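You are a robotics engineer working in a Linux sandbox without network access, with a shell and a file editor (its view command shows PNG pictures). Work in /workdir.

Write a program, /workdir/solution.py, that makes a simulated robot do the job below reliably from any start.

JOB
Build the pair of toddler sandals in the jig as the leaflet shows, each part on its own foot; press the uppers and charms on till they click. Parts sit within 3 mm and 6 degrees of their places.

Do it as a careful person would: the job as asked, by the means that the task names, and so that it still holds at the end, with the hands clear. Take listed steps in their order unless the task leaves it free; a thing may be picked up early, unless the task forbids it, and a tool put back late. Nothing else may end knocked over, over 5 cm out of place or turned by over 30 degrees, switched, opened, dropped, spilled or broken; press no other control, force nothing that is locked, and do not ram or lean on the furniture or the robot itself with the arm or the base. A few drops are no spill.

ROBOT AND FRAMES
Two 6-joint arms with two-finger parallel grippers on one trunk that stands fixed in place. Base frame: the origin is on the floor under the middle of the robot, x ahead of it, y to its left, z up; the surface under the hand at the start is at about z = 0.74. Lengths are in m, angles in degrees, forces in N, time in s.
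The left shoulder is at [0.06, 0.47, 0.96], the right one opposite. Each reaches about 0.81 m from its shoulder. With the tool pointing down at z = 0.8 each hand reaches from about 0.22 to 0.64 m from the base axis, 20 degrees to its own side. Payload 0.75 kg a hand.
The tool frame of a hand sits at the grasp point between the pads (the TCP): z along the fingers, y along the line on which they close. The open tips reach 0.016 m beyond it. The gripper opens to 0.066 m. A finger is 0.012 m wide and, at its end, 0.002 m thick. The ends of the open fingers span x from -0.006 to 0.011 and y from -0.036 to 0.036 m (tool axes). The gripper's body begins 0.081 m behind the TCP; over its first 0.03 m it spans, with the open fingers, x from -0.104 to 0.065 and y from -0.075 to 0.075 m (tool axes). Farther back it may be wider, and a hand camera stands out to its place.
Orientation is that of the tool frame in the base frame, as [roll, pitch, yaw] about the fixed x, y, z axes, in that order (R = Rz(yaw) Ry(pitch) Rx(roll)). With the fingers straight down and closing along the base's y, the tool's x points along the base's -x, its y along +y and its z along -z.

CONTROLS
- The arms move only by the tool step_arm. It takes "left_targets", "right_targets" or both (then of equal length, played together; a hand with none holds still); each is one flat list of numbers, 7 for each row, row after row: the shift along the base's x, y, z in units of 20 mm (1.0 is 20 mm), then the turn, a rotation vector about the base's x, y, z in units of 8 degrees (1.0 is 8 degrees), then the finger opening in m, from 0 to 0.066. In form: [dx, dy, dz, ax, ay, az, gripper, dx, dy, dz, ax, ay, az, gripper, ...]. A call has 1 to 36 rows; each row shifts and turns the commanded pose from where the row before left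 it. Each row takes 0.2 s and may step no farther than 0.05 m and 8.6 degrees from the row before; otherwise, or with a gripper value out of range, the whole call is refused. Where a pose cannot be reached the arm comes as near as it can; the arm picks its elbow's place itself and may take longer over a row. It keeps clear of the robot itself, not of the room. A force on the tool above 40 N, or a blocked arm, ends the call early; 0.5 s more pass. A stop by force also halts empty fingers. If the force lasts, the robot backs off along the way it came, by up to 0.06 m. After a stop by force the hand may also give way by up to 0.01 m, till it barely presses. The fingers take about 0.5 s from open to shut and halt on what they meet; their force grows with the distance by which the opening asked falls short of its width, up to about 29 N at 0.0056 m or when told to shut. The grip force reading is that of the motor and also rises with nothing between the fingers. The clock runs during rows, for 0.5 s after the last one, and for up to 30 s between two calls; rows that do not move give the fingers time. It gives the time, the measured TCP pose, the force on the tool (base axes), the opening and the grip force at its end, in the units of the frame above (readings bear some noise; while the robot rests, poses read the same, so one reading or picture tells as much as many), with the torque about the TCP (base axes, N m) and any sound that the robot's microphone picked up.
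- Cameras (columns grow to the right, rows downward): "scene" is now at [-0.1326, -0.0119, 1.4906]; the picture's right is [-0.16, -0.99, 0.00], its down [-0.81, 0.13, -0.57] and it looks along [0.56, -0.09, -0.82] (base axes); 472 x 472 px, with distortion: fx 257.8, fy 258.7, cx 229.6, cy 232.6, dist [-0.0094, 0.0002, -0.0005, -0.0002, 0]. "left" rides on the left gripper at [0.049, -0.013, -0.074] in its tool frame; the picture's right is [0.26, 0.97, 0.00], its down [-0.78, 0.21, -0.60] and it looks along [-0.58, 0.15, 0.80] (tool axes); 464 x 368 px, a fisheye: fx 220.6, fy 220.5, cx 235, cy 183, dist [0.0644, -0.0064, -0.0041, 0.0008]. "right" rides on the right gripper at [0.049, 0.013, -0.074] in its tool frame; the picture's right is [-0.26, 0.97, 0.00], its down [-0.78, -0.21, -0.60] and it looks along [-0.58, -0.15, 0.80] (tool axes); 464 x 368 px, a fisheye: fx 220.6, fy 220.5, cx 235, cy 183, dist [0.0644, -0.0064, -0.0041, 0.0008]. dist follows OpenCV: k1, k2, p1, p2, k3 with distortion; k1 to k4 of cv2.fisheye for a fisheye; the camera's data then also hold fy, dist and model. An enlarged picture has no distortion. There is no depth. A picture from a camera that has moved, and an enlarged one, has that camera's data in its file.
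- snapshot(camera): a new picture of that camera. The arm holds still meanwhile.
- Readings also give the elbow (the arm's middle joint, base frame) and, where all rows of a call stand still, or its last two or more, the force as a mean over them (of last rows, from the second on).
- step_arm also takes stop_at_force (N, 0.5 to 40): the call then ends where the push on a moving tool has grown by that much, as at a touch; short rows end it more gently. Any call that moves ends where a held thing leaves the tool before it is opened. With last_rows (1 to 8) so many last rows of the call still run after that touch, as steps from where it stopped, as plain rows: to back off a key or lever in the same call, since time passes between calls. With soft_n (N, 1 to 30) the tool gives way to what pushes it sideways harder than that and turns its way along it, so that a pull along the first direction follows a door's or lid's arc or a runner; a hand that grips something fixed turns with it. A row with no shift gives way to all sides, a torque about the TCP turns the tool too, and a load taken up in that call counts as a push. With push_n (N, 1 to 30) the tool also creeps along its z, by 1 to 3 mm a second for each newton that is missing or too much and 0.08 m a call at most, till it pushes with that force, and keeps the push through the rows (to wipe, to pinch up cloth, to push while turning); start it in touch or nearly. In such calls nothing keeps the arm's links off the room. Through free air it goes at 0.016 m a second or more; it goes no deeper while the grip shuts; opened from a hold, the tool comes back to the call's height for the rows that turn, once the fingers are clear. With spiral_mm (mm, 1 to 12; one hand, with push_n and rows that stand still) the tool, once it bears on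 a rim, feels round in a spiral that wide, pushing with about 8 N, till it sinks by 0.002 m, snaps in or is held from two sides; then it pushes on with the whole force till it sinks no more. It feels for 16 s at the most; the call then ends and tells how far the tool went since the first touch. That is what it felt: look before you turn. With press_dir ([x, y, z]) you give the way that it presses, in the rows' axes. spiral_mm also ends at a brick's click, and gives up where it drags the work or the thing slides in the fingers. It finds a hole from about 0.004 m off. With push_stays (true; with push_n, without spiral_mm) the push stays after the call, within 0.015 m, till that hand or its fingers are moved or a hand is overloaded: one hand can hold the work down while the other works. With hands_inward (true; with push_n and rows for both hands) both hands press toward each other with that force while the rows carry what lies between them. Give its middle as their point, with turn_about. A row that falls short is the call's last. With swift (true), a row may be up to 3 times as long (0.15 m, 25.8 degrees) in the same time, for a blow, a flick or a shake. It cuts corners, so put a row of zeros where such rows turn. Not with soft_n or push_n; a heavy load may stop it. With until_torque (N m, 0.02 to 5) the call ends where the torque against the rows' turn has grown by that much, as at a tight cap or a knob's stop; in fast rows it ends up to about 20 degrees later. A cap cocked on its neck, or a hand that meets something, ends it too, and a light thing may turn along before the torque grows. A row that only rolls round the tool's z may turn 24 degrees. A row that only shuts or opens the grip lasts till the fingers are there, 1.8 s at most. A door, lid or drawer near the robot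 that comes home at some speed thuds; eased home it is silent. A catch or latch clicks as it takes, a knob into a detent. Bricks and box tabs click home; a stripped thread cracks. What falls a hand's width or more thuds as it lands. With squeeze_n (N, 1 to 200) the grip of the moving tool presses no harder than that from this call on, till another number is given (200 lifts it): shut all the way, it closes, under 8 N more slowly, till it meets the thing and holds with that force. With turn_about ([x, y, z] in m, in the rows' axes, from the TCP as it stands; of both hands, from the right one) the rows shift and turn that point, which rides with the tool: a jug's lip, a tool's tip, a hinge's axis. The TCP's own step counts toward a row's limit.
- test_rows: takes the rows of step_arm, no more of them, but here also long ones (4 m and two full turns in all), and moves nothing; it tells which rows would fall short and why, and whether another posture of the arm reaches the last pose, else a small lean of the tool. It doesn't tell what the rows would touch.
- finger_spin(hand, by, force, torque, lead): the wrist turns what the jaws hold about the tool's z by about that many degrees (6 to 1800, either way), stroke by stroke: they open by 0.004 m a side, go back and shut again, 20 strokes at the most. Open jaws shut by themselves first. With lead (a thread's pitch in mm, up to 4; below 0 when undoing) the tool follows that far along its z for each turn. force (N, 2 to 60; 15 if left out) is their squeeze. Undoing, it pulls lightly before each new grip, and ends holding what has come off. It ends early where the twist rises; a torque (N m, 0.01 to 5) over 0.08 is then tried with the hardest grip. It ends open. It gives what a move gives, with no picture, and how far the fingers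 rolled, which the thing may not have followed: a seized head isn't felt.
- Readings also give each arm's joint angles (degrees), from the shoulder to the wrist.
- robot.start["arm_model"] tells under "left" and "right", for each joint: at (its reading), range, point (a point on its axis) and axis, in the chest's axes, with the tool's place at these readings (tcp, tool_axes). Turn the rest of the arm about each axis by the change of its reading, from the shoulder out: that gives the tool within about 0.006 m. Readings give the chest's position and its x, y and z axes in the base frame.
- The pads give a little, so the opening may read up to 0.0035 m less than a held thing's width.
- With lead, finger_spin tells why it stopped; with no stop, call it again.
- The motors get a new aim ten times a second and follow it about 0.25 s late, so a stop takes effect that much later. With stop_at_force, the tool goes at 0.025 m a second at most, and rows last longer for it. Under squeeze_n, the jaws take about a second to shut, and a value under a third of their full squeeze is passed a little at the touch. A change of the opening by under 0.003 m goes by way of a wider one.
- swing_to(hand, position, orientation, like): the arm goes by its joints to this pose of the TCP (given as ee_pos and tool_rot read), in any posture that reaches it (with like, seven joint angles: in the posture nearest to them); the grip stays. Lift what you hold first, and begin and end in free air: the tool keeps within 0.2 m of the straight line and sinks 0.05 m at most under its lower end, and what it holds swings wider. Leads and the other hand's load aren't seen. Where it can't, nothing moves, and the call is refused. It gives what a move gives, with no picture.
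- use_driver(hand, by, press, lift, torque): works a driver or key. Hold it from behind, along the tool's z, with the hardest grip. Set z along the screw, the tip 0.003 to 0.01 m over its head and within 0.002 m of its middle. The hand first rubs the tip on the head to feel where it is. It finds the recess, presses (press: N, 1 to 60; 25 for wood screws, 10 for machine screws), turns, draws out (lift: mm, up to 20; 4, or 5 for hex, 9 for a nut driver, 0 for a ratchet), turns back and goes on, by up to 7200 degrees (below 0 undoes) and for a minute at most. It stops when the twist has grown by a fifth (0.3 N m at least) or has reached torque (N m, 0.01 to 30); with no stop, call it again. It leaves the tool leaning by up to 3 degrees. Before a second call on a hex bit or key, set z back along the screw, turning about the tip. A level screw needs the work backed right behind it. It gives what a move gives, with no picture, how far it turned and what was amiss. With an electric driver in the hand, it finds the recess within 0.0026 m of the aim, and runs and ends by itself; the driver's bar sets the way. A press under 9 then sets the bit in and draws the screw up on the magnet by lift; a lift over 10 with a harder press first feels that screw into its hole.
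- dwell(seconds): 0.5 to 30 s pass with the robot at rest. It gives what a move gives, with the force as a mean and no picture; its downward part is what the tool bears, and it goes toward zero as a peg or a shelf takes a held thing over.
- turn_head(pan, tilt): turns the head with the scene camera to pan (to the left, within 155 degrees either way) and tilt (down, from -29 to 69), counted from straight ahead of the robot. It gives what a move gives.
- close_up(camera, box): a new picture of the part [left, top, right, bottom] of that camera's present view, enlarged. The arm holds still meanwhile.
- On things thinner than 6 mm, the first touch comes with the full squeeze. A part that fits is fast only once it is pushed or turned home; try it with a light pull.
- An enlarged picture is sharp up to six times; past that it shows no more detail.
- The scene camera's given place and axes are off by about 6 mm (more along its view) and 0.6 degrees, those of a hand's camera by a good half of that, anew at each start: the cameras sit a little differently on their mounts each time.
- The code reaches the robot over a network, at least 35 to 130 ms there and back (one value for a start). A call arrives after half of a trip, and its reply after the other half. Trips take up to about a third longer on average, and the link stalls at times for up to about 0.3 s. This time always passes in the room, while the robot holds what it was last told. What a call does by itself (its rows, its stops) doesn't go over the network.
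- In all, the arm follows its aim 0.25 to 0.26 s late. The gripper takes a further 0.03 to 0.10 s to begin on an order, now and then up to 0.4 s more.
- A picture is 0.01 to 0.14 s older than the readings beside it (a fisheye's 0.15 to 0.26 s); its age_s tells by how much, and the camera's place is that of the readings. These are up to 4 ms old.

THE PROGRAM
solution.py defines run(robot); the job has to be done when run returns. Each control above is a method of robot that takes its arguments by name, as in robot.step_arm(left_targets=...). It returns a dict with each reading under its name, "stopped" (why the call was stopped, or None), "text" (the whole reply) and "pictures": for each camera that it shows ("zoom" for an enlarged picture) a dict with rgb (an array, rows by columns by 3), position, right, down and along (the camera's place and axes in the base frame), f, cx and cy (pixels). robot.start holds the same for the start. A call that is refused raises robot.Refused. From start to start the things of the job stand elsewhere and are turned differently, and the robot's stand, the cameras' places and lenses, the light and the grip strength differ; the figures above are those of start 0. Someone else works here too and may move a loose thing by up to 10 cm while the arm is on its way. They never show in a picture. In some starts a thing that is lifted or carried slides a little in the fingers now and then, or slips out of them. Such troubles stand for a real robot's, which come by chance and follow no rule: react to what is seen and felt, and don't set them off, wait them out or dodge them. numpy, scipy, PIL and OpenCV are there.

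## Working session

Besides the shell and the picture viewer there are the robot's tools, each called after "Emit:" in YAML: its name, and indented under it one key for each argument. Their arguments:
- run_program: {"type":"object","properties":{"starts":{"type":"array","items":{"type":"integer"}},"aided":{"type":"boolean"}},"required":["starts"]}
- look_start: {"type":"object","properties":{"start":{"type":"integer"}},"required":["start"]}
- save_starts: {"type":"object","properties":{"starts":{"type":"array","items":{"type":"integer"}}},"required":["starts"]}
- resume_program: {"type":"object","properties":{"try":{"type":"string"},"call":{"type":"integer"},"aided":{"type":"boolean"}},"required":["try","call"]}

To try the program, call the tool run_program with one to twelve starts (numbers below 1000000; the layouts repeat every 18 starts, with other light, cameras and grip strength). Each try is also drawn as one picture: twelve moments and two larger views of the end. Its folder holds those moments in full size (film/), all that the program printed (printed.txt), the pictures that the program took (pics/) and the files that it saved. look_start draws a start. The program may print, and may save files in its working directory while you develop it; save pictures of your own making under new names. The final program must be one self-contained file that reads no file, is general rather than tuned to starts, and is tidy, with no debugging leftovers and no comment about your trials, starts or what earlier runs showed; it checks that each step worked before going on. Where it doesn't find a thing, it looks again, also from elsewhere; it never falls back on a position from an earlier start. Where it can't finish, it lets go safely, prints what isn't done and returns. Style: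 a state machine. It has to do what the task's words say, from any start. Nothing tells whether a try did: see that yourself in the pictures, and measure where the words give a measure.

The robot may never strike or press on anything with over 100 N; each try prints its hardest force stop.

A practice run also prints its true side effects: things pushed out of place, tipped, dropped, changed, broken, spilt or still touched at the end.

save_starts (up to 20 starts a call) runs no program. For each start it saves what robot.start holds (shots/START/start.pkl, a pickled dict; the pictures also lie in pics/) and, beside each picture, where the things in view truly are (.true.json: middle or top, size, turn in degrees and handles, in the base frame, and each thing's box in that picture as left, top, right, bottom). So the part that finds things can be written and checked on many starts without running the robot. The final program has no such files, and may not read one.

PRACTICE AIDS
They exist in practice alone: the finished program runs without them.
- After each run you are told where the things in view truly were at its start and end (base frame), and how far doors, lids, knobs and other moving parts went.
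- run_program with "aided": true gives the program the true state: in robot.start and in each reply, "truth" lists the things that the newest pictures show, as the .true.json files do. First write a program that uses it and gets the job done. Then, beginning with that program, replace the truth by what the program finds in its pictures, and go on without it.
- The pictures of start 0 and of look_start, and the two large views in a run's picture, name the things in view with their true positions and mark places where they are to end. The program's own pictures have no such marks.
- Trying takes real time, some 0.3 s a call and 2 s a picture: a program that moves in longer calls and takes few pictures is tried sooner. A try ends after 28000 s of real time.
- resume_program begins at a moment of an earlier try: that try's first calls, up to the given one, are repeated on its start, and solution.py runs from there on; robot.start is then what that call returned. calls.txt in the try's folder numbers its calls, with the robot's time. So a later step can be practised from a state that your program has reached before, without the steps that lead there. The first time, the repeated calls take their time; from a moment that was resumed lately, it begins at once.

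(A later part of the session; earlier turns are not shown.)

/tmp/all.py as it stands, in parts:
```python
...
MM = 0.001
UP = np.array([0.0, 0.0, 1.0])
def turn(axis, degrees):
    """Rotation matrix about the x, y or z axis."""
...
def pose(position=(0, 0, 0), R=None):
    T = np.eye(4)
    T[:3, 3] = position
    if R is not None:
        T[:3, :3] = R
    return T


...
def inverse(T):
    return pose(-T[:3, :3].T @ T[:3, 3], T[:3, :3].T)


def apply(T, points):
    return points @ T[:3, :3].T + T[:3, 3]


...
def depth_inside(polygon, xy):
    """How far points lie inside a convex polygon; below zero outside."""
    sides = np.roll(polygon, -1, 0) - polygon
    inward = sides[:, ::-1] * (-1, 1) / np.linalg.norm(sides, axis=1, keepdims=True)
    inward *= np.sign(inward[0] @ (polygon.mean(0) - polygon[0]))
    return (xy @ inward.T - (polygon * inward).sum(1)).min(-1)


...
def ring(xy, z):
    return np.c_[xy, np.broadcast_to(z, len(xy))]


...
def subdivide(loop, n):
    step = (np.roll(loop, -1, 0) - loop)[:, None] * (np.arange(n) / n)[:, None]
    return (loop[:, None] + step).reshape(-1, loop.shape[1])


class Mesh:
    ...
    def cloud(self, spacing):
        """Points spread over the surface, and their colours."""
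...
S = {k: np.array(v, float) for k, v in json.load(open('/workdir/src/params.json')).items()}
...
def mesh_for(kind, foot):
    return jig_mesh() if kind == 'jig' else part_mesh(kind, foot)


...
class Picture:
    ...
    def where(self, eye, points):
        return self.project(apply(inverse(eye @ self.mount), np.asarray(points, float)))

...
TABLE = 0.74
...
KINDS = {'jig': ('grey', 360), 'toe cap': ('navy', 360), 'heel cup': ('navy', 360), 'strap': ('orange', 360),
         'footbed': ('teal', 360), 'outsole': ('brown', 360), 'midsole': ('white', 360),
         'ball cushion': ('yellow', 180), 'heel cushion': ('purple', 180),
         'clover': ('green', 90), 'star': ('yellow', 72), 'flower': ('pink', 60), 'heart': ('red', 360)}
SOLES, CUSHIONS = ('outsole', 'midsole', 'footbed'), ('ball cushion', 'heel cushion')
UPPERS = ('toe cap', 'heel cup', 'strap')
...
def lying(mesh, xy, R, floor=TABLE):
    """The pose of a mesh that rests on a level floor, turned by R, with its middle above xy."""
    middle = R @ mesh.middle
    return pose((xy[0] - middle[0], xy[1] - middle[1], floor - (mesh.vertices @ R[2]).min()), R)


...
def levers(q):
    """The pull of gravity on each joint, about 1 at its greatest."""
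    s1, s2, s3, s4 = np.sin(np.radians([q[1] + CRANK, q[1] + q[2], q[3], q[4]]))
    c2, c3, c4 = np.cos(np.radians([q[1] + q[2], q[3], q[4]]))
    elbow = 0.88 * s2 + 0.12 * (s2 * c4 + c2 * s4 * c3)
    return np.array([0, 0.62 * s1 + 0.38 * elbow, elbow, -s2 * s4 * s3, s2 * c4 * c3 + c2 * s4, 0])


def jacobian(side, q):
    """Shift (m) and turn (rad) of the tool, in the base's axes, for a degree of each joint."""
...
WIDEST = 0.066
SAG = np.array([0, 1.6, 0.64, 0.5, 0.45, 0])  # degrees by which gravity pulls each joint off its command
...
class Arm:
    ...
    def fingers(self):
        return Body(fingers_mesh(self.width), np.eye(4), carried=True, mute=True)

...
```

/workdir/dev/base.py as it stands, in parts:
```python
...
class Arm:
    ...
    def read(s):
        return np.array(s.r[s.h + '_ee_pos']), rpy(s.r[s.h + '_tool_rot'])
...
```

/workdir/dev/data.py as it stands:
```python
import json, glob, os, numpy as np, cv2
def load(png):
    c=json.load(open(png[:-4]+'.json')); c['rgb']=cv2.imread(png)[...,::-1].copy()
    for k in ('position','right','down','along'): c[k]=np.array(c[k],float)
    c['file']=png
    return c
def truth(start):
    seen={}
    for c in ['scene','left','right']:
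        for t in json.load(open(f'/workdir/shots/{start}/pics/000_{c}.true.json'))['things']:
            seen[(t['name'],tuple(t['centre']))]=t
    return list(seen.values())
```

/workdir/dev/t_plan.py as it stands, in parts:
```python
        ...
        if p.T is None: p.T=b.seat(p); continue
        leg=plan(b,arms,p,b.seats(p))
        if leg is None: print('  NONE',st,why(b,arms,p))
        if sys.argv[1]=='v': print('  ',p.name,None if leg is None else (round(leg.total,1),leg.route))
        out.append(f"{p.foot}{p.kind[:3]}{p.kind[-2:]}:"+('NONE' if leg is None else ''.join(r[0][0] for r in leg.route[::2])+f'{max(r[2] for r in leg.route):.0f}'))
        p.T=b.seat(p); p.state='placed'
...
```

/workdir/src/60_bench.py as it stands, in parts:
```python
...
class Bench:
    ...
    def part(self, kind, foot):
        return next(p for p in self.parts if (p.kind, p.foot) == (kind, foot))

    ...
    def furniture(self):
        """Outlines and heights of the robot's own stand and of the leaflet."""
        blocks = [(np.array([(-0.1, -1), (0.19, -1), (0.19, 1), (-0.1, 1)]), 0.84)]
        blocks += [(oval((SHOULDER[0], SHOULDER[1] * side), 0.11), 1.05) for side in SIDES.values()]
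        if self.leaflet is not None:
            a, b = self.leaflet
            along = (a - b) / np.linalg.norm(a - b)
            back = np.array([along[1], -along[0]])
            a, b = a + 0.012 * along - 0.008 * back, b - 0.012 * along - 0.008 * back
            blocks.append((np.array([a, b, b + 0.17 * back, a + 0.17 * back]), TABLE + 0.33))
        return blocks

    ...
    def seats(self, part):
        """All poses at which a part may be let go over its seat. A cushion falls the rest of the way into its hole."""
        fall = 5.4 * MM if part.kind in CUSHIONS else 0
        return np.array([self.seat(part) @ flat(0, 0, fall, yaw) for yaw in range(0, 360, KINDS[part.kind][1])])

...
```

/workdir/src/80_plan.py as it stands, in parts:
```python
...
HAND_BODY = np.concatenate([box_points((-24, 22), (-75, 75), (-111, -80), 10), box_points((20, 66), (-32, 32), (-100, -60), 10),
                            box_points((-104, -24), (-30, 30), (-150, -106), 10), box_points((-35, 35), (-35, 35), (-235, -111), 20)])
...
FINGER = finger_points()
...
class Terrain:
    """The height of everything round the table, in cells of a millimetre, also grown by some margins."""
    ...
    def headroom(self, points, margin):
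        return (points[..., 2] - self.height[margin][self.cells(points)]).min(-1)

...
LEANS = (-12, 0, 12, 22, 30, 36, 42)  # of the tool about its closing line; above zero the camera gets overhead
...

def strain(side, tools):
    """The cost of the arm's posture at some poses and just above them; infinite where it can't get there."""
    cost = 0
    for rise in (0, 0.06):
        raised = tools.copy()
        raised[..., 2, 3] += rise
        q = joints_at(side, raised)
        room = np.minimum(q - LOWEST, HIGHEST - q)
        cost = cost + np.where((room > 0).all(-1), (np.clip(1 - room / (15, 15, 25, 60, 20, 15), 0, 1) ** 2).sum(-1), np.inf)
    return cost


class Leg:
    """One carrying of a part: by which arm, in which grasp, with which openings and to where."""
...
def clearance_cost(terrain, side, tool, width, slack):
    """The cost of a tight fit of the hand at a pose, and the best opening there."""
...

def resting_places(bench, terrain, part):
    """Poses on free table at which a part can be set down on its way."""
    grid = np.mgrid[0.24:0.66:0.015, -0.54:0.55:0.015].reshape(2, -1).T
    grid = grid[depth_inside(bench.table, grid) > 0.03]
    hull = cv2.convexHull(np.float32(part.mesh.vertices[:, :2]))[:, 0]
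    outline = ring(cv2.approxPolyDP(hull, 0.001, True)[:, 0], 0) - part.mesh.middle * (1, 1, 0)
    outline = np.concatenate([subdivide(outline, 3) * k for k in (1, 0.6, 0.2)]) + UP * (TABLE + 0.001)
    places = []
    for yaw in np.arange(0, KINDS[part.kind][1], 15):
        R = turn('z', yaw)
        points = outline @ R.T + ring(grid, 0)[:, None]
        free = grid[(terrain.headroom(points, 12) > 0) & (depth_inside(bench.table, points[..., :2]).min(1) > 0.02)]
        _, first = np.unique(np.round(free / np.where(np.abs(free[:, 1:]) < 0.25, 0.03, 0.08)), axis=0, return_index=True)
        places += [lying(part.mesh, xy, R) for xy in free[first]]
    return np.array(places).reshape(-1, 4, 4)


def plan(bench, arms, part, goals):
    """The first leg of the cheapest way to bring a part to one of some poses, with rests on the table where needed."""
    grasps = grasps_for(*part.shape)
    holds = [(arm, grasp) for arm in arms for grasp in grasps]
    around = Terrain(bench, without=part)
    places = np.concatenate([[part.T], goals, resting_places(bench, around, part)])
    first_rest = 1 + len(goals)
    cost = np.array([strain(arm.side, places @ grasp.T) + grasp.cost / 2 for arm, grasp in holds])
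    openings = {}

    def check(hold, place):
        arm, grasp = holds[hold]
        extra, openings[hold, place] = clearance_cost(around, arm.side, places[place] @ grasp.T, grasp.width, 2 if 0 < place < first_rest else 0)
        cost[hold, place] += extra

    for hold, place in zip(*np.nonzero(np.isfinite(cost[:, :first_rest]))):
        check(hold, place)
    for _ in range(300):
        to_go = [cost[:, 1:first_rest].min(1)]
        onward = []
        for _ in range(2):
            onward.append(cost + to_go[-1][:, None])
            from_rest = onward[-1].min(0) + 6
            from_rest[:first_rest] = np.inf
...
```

```bash
cd /workdir; cat > /tmp/d.py <<'EOF'
exec(open('/workdir/dev/lib.py').read())
log=pickle.load(open(f'runs/009_start0/log.pkl','rb'))
for l in log[1:10]:
    J=jacobian(-1,l['q'])*180/np.pi; tau=J.T@np.r_[l['F'],l['M']]; d=l['qc']-l['q']+SAG*levers(l['q'])
    print(l['tag'],'tau',tau,'d',d,'kp',-tau/np.radians(d))
EOF
python3 /tmp/d.py
```

```text
down6 tau [-0.49 -0.78 -0.5  -0.21  0.09 -0.02] d [-0.04  0.72  0.2   0.1  -0.17 -0.01] kp [-635.35   61.51  147.8   122.5    29.78  -87.84]
down12 tau [-0.46 -1.   -0.67 -0.19  0.02  0.02] d [-0.06  0.72  0.26 -0.14 -0.2   0.28] kp [-427.23   79.06  147.3   -76.01    6.28   -4.34]
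down18 tau [ 0.18 -0.38 -0.1  -0.03  0.04 -0.02] d [-0.02  0.71  0.1   0.   -0.05  0.31] kp [ 537.4    30.14   59.39 2747.83   47.9     4.55]
down24 tau [ 0.14 -0.57 -0.12  0.01  0.09  0.01] d [-0.03  0.68  0.11  0.02 -0.1   0.19] kp [241.71  47.91  61.2  -40.22  49.2   -3.4 ]
down30 tau [-0.18 -0.77 -0.17 -0.07  0.2  -0.01] d [-0.02  0.72 -0.01  0.07  0.06  0.13] kp [ -551.6     60.58 -1199.37    61.16  -185.78     5.57]
down36 tau [ 0.37 -3.88 -0.04 -0.02  0.95  0.01] d [-0.08  1.4  -0.03 -0.22 -0.53  0.4 ] kp [254.69 158.57 -87.16  -4.42 102.86  -1.05]
down42 tau [ 0.91 -7.82  0.93  0.15  2.39 -0.04] d [-0.18  2.11 -0.2  -0.08 -0.99  0.14] kp [285.73 212.8  272.23 105.57 138.29  15.72]
down48 tau [  0.65 -10.4    1.39   0.08   3.41  -0.11] d [-0.3   2.84 -0.33 -0.18 -1.61  0.27] kp [124.33 209.9  241.4   24.72 121.32  23.79]
up tau [ 0.46  1.31 -0.26  0.05 -0.62 -0.02] d [-0.15 -0.72  0.12  0.26  0.16 -0.19] kp [177.83 104.35 121.38 -10.63 227.77  -4.86]
```

```bash
cd /workdir; python3 - <<'EOF'
s=open('src/80_plan.py').read()
a=s.index("LEANS = "); z=s.index("def strain(")
s=s[:a]+'''LEANS = (-30, -15, 0, 12, 22, 30, 36, 42)  # of the tool about its closing line; above zero the camera gets overhead
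LOWEST = np.array([-168, -90, 27, -150, 14, -170])
HIGHEST = np.array([168, 67, 150, 150, 118, 170])


class Grasp:
    """The tool's pose in a part's axes, and the part's width between the fingers."""

    def __init__(self, middle, angle, lean, width, tip, cost):
        R = turn('z', angle - 90) @ turn('y', 180 + lean)
        points = FINGER @ R.T
        points = points[points[:, 2] < points[:, 2].min() + 0.004]
        across = R[:, 1]
        touch = points.mean(0) - across * (points.mean(0) @ across)
        self.T = pose((middle[0] - touch[0], middle[1] - touch[1], tip - points[:, 2].min()), R)
        self.width, self.lean, self.cost = width, lean, cost + ((lean - 24) / 22) ** 2

    def fouls(self, mesh):
        """Tells whether the fingers would meet the part anywhere but near their tips."""
        x, y, z = (apply(inverse(self.T), mesh.cloud(1.5 * MM)[0]) / MM).T
        sections = np.reshape(S['finger'], (-1, 5))[::-1]
        back, front, inner, outer = (np.interp(z, sections[:, 0], column) for column in sections.T[1:])
        out = np.abs(y) - self.width / MM / 2
        return ((z < 16.5) & (x > back - 1) & (x < front + 1) & (out > inner + 0.8 - np.clip(4 - z, 0, 15) / 10) & (out < outer + 6)).any()


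def span(mesh, through, angle, low, high):
    """The middle and the width of what two fingertips meet of a mesh along a line, between two heights."""
    points = mesh.cloud(0.7 * MM)[0]
    R = turn('z', angle)[:2, :2]
    along, aside = ((points[:, :2] - through) @ R).T
    along = along[(np.abs(aside) < 0.005) & (points[:, 2] > low) & (points[:, 2] < high)]
    return through + R[:, 0] * (along.max() + along.min()) / 2, along.max() - along.min()


def grip_lines(kind):
    """Lines along which the fingers may close: a point (mm), a direction, the tips' height (mm) and a cost."""
    if kind in SOLES:
        return ([(-2, -19, 2, 1.5, 0), (-2, -13, 0, 1.5, 0.4), (-2, -27, 2, 1.5, 0.4)]
                + [(-2, y, 2 + skew, 1.5, abs(skew) / 2) for y in (-22, -55) for skew in (-28, -15, 15, 28)])
    if kind in CUSHIONS:
        return [(0, 0, angle, 3.8, 0) for angle in range(0, 180, 15)]
    if kind == 'heel cup':
        return [(0, -2, 0, 6, 0), (0, -5, 20, 6, 5), (0, -5, -20, 6, 5)]
    if kind in UPPERS:
        by_stud = [(0, 0, angle, S[kind + ' stud'][2] + 0.8, STUD_COST) for angle in range(0, 180, 15)]
        return [(0, -6, 3, 2, 0) if kind == 'toe cap' else (0, 0, -4, 2, 0)] + by_stud
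    # a charm lies stillest between the fingers where it is narrowest
    mesh = mesh_for(kind, 'L')
    middle = mesh.middle[:2] * (kind == 'heart')
    angles = np.arange(0, 180, 6)
    widths = np.array([span(mesh, middle, angle, 0, 1)[1] for angle in angles])
    return [(*(middle / MM), angle, 1.5, 1.5 * (width - widths.min()) / MM) for angle, width in zip(angles, widths)]


STUD_COST = 3


@lru_cache(maxsize=None)
def grasps_for(kind, foot):
    mesh, mirror = mesh_for(kind, foot), 1 if foot == 'L' else -1
    grasps = []
    for x, y, angle, tip, cost in grip_lines(kind):
        middle, width = span(mesh, np.array([x * mirror, y]) * MM, angle * mirror, tip * MM, (tip + 6) * MM)
        grasps += [Grasp(middle, angle * mirror + about, lean, width, tip * MM, cost) for about in (0, 180) for lean in LEANS]
    return [grasp for grasp in grasps if grasp.width < WIDEST - 0.004 and not grasp.fouls(mesh)]


'''+s[z:]
a=s.index("def resting_places"); 
s=s[:a]+'''def resting_places(bench, terrain, part):
    """Poses on free table at which a part can be set down on its way."""
    grid = np.mgrid[0.25:0.62:0.015, -0.54:0.55:0.015].reshape(2, -1).T
    hull = cv2.convexHull(np.float32(part.mesh.vertices[:, :2]))[:, 0]
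    outline = ring(cv2.approxPolyDP(hull, 0.001, True)[:, 0], 0) - part.mesh.middle * (1, 1, 0)
    outline = np.concatenate([subdivide(outline, 3) * k for k in (1, 0.6, 0.2)]) + UP * (TABLE + 0.001)
    places = []
    for yaw in np.arange(0, KINDS[part.kind][1], 20 if part.mesh.radius > 0.03 else 45):
        R = turn('z', yaw)
        points = outline @ R.T + ring(grid, 0)[:, None]
        free = grid[(terrain.headroom(points, 12) > 0) & (depth_inside(bench.table, points[..., :2]).min(1) > 0.02)]
        _, first = np.unique(np.round(free / np.where(np.abs(free[:, 1:]) < 0.25, 0.04, 0.1)), axis=0, return_index=True)
        places += [lying(part.mesh, xy, R) for xy in free[first]]
    return np.array(places).reshape(-1, 4, 4)


class Route:
    """The cheapest way to bring a part to one of some poses, with rests on the table where one grasp won't do.

    Holds are pairs of an arm and a grasp. Room for the hand is checked only where a cheap route needs it."""

    REST = 6

    def __init__(self, bench, arms, part, goals):
        self.bench, self.part = bench, part
        self.holds = [(arm, grasp) for arm in arms for grasp in grasps_for(*part.shape)]
        self.terrain = Terrain(bench, without=part)
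        self.places, self.ends = np.concatenate([[part.T], goals]), 1 + len(goals)
        self.cost, self.openings, self.screened = self.price(self.places), {}, set()

    def price(self, places):
        tools = np.array([grasp.T for _, grasp in self.holds])[:, None]
        sides = np.array([arm.side for arm, _ in self.holds])
        cost = np.zeros((len(tools), len(places)), np.float32)
        for chunk in np.array_split(np.arange(len(tools)), 1 + cost.size // 50000):
            for side in np.unique(sides[chunk]):
                rows = chunk[sides[chunk] == side]
                cost[rows] = strain(side, places @ tools[rows])
        return cost + np.float32([[grasp.cost / 2 + 0.5] for _, grasp in self.holds])

    def check(self, hold, place):
        arm, grasp = self.holds[hold]
        if hold not in self.screened and place >= self.ends:
            self.screened.add(hold)
            points = apply(grasp.T, HAND_BODY[::7]) @ self.places[self.ends:, :3, :3].transpose(0, 2, 1) + self.places[self.ends:, None, :3, 3]
            self.cost[hold, self.ends:][self.terrain.headroom(points, 12) < 0.006] = np.inf
        extra, self.openings[hold, place] = clearance_cost(self.terrain, arm.side, self.places[place] @ grasp.T, grasp.width,
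                                                           2 if 0 < place < self.ends else 0)
        self.cost[hold, place] += extra - 0.5

    def cheapest(self, most_rests):
        """The cost of the best route as far as it is known, and its steps as pairs of a hold and a place."""
        cost, ends = self.cost, self.ends
        to_go, onward = [cost[:, 1:ends].min(1)], []
        for _ in range(most_rests):
            onward.append(cost[:, ends:] + to_go[-1][:, None])
            to_go.append((cost[:, ends:] + onward[-1].min(0)).min(1) + self.REST)
        totals = np.array(to_go) + cost[:, 0]
        rests, hold = np.unravel_index(totals.argmin(), totals.shape)
        steps = [(hold, 0)]
        for ahead in onward[:rests][::-1]:
            place = (cost[hold, ends:] + ahead.min(0)).argmin()
            steps += [(hold, ends + place), (ahead[:, place].argmin(), ends + place)]
            hold = steps[-1][0]
        return totals.min(), steps + [(hold, 1 + cost[hold, 1:ends].argmin())]

    def settle(self, most_rests):
        for attempt in range(400):
            total, steps = self.cheapest(most_rests)
            if not np.isfinite(total):
                break
            for step in steps:
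                if step not in self.openings:
                    self.check(*step)
            checked = sum(self.cost[step] for step in steps) + self.REST * (len(steps) // 2 - 1)
            if checked < total + 0.02 * attempt + 0.01:
                return checked, steps
        return np.inf, None

    def first_leg(self):
        for step in zip(*np.nonzero(np.isfinite(self.cost))):
            if step[1] == 0:
                self.check(*step)
        best = self.settle(0)
        if best[0] > self.REST + 2:
            rests = resting_places(self.bench, self.terrain, self.part)
            self.places, self.cost = np.concatenate([self.places, rests]), np.c_[self.cost, self.price(rests)]
            for most_rests in (1, 2) if len(rests) else ():
                if best[0] > self.REST * most_rests + 2:
                    best = min(best, self.settle(most_rests), key=lambda route: route[0])
        total, steps = best
        if steps is None:
            return None
        (hold, _), (_, place) = steps[:2]
        leg = Leg(*self.holds[hold], self.openings[steps[0]], self.openings[steps[1]], self.places[place], place < self.ends)
        leg.total, leg.route = total, [(self.holds[h][0].hand, self.holds[h][1].lean, round(float(self.cost[h, p]), 1), np.round(self.places[p][:2, 3], 2).tolist(), round(self.holds[h][1].width / MM)) for h, p in steps]  #LOG
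        return leg
'''
open('src/80_plan.py','w').write(s)
s=open('dev/t_plan.py').read()
s=s.replace("plan(b,arms,p,b.seats(p))","Route(b,arms,p,b.seats(p)).first_leg()").replace("f'{max(r[2] for r in leg.route):.0f}'","f'{max(r[2] for r in leg.route):.0f}'+'*'*any(r[4]<6 for r in leg.route)").replace("{p.kind[:3]}{p.kind[-2:]}","{''.join(w[0] for w in p.kind.split()) if ' ' in p.kind else p.kind[:4]}")
open('dev/t_plan.py','w').write(s)
s=open('src/60_bench.py').read()
s=s.replace("[(-0.1, -1), (0.19, -1), (0.19, 1), (-0.1, 1)]), 0.84)","[(-0.1, -1), (0.18, -1), (0.18, 1), (-0.1, 1)]), 0.83)")
open('src/60_bench.py','w').write(s)
EOF
export OMP_NUM_THREADS=1 OPENBLAS_NUM_THREADS=1; python3 dev/t_plan.py q 0 1 2 3 4 5 6 7 8 > /tmp/a.txt & python3 dev/t_plan.py q 9 10 11 12 13 14 15 16 17 > /tmp/b.txt; wait; cat /tmp/a.txt /tmp/b.txt | grep -v '^start' | sed 's/, /,/g'
```

```text
   Louts:lr1 Routs:r0 Lmids:r1 Rmids:lr1 Lbc:r0 Rbc:r0 Lhc:r0 Rhc:lr0 Lfoot:l2 Rfoot:r0 Ltc:r2* Rtc:lr1 Lhc:r0 Rhc:r1 Rstra:r0 Lclov:r0 Lstar:r0 Rflow:lr2 Rhear:r0 11
   Louts:l0 Routs:r1 Lmids:r6 Rmids:lr4 Lbc:r2 Rbc:lr1 Lhc:l0 Rhc:r0 Lfoot:l4 Rfoot:r0 Ltc:r4* Rtc:lr1 Lhc:r4 Rhc:l3 Lstra:l2 Rstra:r0 Lclov:r5 Lstar:l0 Rflow:lr1 Rhear:r3 11
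   Louts:lr1 Routs:r0 Lmids:r1 Rmids:lr1 Lbc:r0 Rbc:r0 Lhc:r0 Rhc:r0 Lfoot:lr0 Rfoot:r1 Ltc:r1 Rtc:r2* Lhc:r0 Rhc:r0 Lstra:r2 Rstra:r0 Lclov:r0 Lstar:l4 Rflow:lr0 Rhear:r3 10
   Louts:l2 Routs:r0 Lmids:r1 Rmids:lr6 Lbc:l1 Rbc:r0 Lhc:r0 Rhc:r0 Lfoot:l1 Rfoot:r0 Ltc:r2 Rtc:lr1 Lhc:r0 Rhc:lr0 Lstra:l1 Rstra:r0 Lclov:r2 Lstar:r0 Rflow:lr0 Rhear:r0 10
   Louts:lr1 Routs:r0 Lmids:r1 Rmids:lr0 Lbc:r0 Rbc:r0 Lhc:r1 Rhc:r0 Lfoot:lr0 Rfoot:r0 Ltc:r1 Rtc:lr1 Lhc:r0 Rhc:lr0 Lstra:l3 Rstra:r0 Lclov:r0 Lstar:r0 Rhear:r0 10
   Louts:r1 Routs:r2 Lmids:r0 Rmids:lr2 Lbc:r0 Rbc:r0 Lhc:r0 Rhc:r0 Lfoot:lr0 Rfoot:r1 Ltc:r1 Rtc:lr1 Lhc:r0 Rhc:r0 Lstra:r2* Lclov:r0 Lstar:r0 Rflow:r0 Rhear:r2 9
  NONE 6 left footbed [0.74 0.35] 146 src[0,0,0] dst[25,24,24]
   Louts:l2 Routs:rr1 Lmids:rrl3 Rmids:lr4 Lbc:l3 Rbc:r1 Lhc:r1 Rhc:r0 Lfoot:NONE Rfoot:r0 Ltc:rl2* Rtc:lr1 Lhc:r3 Rhc:l4 Lstra:l2* Rstra:r3* Lclov:rl2 Lstar:l0 Rflow:lr1 Rhear:rr0 13
   Louts:r4 Routs:r0 Lmids:r2 Rmids:lr0 Lbc:r0 Rbc:r0 Lhc:r0 Rhc:r0 Lfoot:lr0 Rfoot:r0 Ltc:r1 Rtc:lr1 Lhc:r0 Rhc:r0 Lstra:lr0 Rstra:r0 Lclov:r0 Lstar:r0 Rflow:lr0 Rhear:lr2 11
   Louts:l1 Routs:r1 Lmids:rl1 Rmids:lr5 Lbc:l2 Rbc:r1 Lhc:l0 Rhc:r0 Lfoot:l1 Rfoot:r0 Ltc:rl2 Rtc:lr2 Lhc:r3 Rhc:lr0 Lstra:l0 Rstra:rr1 Lclov:rl2 Lstar:l0 Rflow:lr1 Rhear:r1 12
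   Louts:l0 Routs:r1 Lmids:rl1 Rmids:l3 Lbc:rl0 Rbc:r1 Lhc:r1 Rhc:r0 Lfoot:l0 Rfoot:r0 Ltc:rl1 Rtc:l2* Lhc:l1 Rhc:l1 Lstra:l0 Rstra:r1 Lclov:l2 Lstar:l0 Rflow:l1 Rhear:lr1 12
   Louts:lr1 Routs:rr11 Lmids:r0 Rmids:lr0 Lbc:r0 Rbc:r0 Lhc:l1 Rhc:r0 Lfoot:lr0 Rfoot:r0 Ltc:r1 Rtc:lr1 Lhc:r1 Rhc:r0 Lstra:l4* Rstra:r1 Lclov:r0 Lstar:l3 Rflow:lr0 Rhear:lr2 12
   Louts:l1 Routs:r1 Lmids:rl1 Rmids:lr1 Lbc:l2 Rbc:r1 Lhc:l0 Rhc:r0 Lfoot:l5 Rfoot:r0 Ltc:rl2* Rtc:lr1 Lhc:r3 Rhc:lr0 Lstra:l0 Rstra:r0 Lclov:rl2 Lstar:l0 Rflow:r1 Rhear:r1 12
   Louts:l2 Routs:r0 Lmids:rl2 Rmids:lr0 Lbc:rl2 Rbc:r2 Lhc:r1 Rhc:l1 Lfoot:l1 Rfoot:r0 Ltc:rl2* Rtc:lr2 Lhc:r3 Rhc:l5 Lstra:l4* Rstra:rr0 Lclov:rl2 Lstar:l0 Rflow:lr1 Rhear:lr0 13
   Louts:lr1 Routs:r0 Lmids:r1 Rmids:lr1 Lbc:r0 Rbc:r0 Lhc:r2 Rhc:r0 Lfoot:lr0 Rfoot:r0 Ltc:r1 Rtc:lr1 Lhc:r1 Rhc:r0 Lstra:r3* Rstra:r0 Lclov:r0 Lstar:l5 Rflow:lr6 Rhear:r0 10
   Louts:r1 Routs:rr2 Lmids:r1 Rmids:lr0 Lbc:r0 Rbc:r0 Lhc:r0 Rhc:r0 Lfoot:lr1 Rfoot:r0 Ltc:r2* Rtc:lr1 Lhc:r1 Rhc:r0 Lstra:lr0 Rstra:r0 Lclov:r0 Lstar:lr0 Rflow:lr0 Rhear:r0 12
   Louts:rr1 Routs:r0 Lmids:r1 Rmids:lr0 Lbc:r0 Rbc:r0 Lhc:l2 Rhc:r0 Lfoot:lr0 Rfoot:r0 Ltc:r2 Rtc:lr1 Lhc:r0 Rhc:r0 Lstra:r2* Rstra:r0 Lclov:r0 Lstar:lr0 Rflow:lr0 Rhear:r0 10
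   Louts:lr1 Routs:r0 Lmids:r1 Rmids:lr0 Lbc:r0 Rbc:lr1 Lhc:r0 Rhc:r2 Lfoot:lr1 Rfoot:r0 Ltc:r1 Rtc:lr1 Lhc:r0 Rhc:r2 Lstra:r1 Rstra:r1 Lclov:r0 Lstar:r1 Rflow:r1 Rhear:r0 10
   Louts:l1 Routs:r0 Lmids:rl1 Rmids:lr3 Lbc:l2 Rbc:r1 Lhc:r0 Rhc:r1 Lfoot:l0 Rfoot:r0 Ltc:rl2* Rtc:lr2 Lhc:r3 Rhc:l4 Lstra:l0 Rstra:r0 Lclov:l2 Lstar:l0 Rflow:lr1 Rhear:lr0 12
```

```bash
cd /workdir; ls; wc -l src/*; cat src/10_geometry.py src/20_mesh.py
```

```text
dev
pics
runs
shots
solution.py
src
start0
   82 src/10_geometry.py
  109 src/20_mesh.py
  179 src/30_shapes.py
  303 src/40_vision.py
  134 src/45_find.py
   50 src/50_kinematics.py
  163 src/60_bench.py
  173 src/70_arm.py
  268 src/80_plan.py
    0 src/params.json
 1461 total
import time
from functools import lru_cache

import cv2
import numpy as np
from scipy.interpolate import CubicSpline, PchipInterpolator
from scipy.linalg import block_diag
from scipy.optimize import linear_sum_assignment
from scipy.spatial import Delaunay
from scipy.spatial.transform import Rotation

# ---------------------------------------------------------------- poses

MM = 0.001
UP = np.array([0.0, 0.0, 1.0])


def turn(axis, degrees):
    """Rotation matrix about the x, y or z axis."""
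    c, s = np.cos(np.radians(degrees)), np.sin(np.radians(degrees))
    i, j = {'x': (1, 2), 'y': (2, 0), 'z': (0, 1)}[axis]
    R = np.eye(3)
    R[i, i], R[i, j], R[j, i], R[j, j] = c, -s, s, c
    return R


def pose(position=(0, 0, 0), R=None):
    T = np.eye(4)
    T[:3, 3] = position
    if R is not None:
        T[:3, :3] = R
    return T


def flat(x, y, z, yaw):
    return pose((x, y, z), turn('z', yaw))


def inverse(T):
    return pose(-T[:3, :3].T @ T[:3, 3], T[:3, :3].T)


def apply(T, points):
    return points @ T[:3, :3].T + T[:3, 3]


def shifted(T, by):
    return pose(T[:3, 3] + by, T[:3, :3])


def twist(d):
    """Pose from a shift (m) and a rotation vector (rad)."""
    return pose(d[:3], cv2.Rodrigues(np.array(d[3:], float))[0])


def untwist(T):
    return np.r_[T[:3, 3], Rotation.from_matrix(T[:3, :3]).as_rotvec()]


def yaw_of(T):
    return np.degrees(np.arctan2(T[1, 0] - T[0, 1], T[0, 0] + T[1, 1]))


def tilt_of(T):
    return np.degrees(np.arccos(np.clip(T[2, 2], -1, 1)))


def wrap(angle, period=360.0):
    return (angle + period / 2) % period - period / 2


def spread(xy, z, tilt, yaw):
    """Uncertainty of a pose along its own axes, given in mm and degrees."""
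    return np.r_[np.array([xy, xy, z]) * MM, np.radians([tilt, tilt, yaw])]


def depth_inside(polygon, xy):
    """How far points lie inside a convex polygon; below zero outside."""
    sides = np.roll(polygon, -1, 0) - polygon
    inward = sides[:, ::-1] * (-1, 1) / np.linalg.norm(sides, axis=1, keepdims=True)
    inward *= np.sign(inward[0] @ (polygon.mean(0) - polygon[0]))
    return (xy @ inward.T - (polygon * inward).sum(1)).min(-1)


# ---------------------------------------------------------------- meshes

COLOURS = ('any', 'black', 'grey', 'white', 'brown', 'teal', 'cyan', 'navy', 'orange', 'yellow', 'purple',
           'pink', 'green', 'red', 'wood')
COLOUR = {name: i for i, name in enumerate(COLOURS)}


def ring(xy, z):
    return np.c_[xy, np.broadcast_to(z, len(xy))]


def oval(centre, a, b=None, n=16):
    t = np.linspace(0, 2 * np.pi, n, endpoint=False)
    return np.asarray(centre) + np.c_[a * np.cos(t), (b or a) * np.sin(t)]


def normals(loop):
    """Outward normals of a loop that runs counter-clockwise."""
    t = np.roll(loop, -1, 0) - np.roll(loop, 1, 0)
    return t[:, ::-1] * (1, -1) / np.linalg.norm(t, axis=1, keepdims=True)


def subdivide(loop, n):
    step = (np.roll(loop, -1, 0) - loop)[:, None] * (np.arange(n) / n)[:, None]
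    return (loop[:, None] + step).reshape(-1, loop.shape[1])


class Mesh:
    """Coloured triangles, built in mm. Each edge keeps the far corners of its two faces (-1: always drawn)."""

    def __init__(self):
        self.vertices, self.faces, self.colours, self.edges = [], [], [], []

    def _add(self, points):
        first = sum(len(v) for v in self.vertices)
        self.vertices.append(np.asarray(points, float))
        return first + np.arange(len(points))

    def skin(self, rings, colours, closed=True):
        """A surface through rings of points, with one colour for each band."""
        rings = np.asarray(rings, float)
        index = self._add(rings.reshape(-1, 3)).reshape(rings.shape[:2])
        if closed:
            index = np.c_[index, index[:, 0]]
        bands, n = index.shape[0] - 1, index.shape[1] - 1
        colours = [colours] * bands if isinstance(colours, str) else colours
        for i in range(bands + 1):
            drawn = i in (0, bands) or colours[i] != colours[i - 1]
            for j in range(n):
                far = (-1, -1) if drawn else (index[i - 1, j], index[i + 1, j + 1])
                self.edges.append((index[i, j], index[i, j + 1], *far))
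        for i in range(bands):
            for j in range(n):
                a, b, c, d = index[i, j], index[i, j + 1], index[i + 1, j + 1], index[i + 1, j]
                self.faces += [(a, b, c), (a, c, d)]
                self.colours += [COLOUR[colours[i]]] * 2
                self.edges.append((a, c, b, d))
                self.edges.append((a, d, c, index[i, (j - 1) % n]) if closed or j else (a, d, -1, -1))
            if not closed:
                self.edges.append((index[i, n], index[i + 1, n], -1, -1))

    def sheet(self, loop, place, colour, drawn=False):
        """A filled polygon, put at a height or mapped onto a surface by a function."""
        index = self._add(place(loop) if callable(place) else ring(loop, place))
        contour = loop.astype(np.float32)
        for triangle in Delaunay(loop, qhull_options='QJ').simplices:
            if cv2.pointPolygonTest(contour, tuple(loop[triangle].mean(0)), True) > 1e-3:
                self.faces.append(tuple(index[triangle]))
                self.colours.append(COLOUR[colour])
        if drawn:
            self.edges += [(a, b, -1, -1) for a, b in zip(index, np.roll(index, -1))]

    def prism(self, loop, low, high, colour, side=None):
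        self.skin([ring(loop, low), ring(loop, high)], side or colour)
        self.sheet(loop, high, colour)

    def post(self, centre, profile, colour, n=10):
        """A round post with a profile of (radius, height) pairs."""
        self.skin([ring(oval(centre, r, n=n), z) for r, z in profile], colour)
        self.sheet(oval(centre, profile[-1][0], n=n), profile[-1][1], colour)

    def letter(self, foot, layout, place, colour, ground):
        """Prints L or R so that it reads rightly once the mesh of a right foot is mirrored."""
        x, y, height, width, slant = layout
        stretch = np.array([(width if foot == 'L' else -width, 0), (slant, height)])
        for k, name in enumerate(['glyph L'] if foot == 'L' else ['glyph R', 'glyph R eye']):
            points = subdivide(S[name].reshape(-1, 2) / 20, 2 if foot == 'R' else 3) @ stretch + (x, y)
            self.sheet(points, lambda xy: place(xy, 0.06 * (k + 1)), ground if k else colour, drawn=True)

    def finish(self, foot='L', origin=(0, 0, 0)):
        self.vertices = (np.concatenate(self.vertices) - origin) * MM * ((1, 1, 1) if foot == 'L' else (-1, 1, 1))
        self.faces, self.colours, self.edges = np.array(self.faces), np.array(self.colours), np.array(self.edges)
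        self.low, self.high = self.vertices.min(0), self.vertices.max(0)
        self.middle = (self.low + self.high) / 2
        self.radius = np.linalg.norm(self.vertices - self.middle, axis=1).max()
        return self

    @lru_cache(maxsize=None)
    def cloud(self, spacing):
        """Points spread over the surface, and their colours."""
        corners = self.vertices[self.faces]
        area = np.linalg.norm(np.cross(corners[:, 1] - corners[:, 0], corners[:, 2] - corners[:, 0]), axis=1) / 2
        chance = np.random.default_rng(0)
        face = chance.choice(len(area), int(6 * area.sum() / spacing ** 2), p=area / area.sum())
        points = np.einsum('nk,nkj->nj', chance.dirichlet((1, 1, 1), len(face)), corners[face])
        _, first = np.unique(np.round(points / spacing) @ (1, 1e3, 1e6), return_index=True)
        return points[first], self.colours[face[first]]
```

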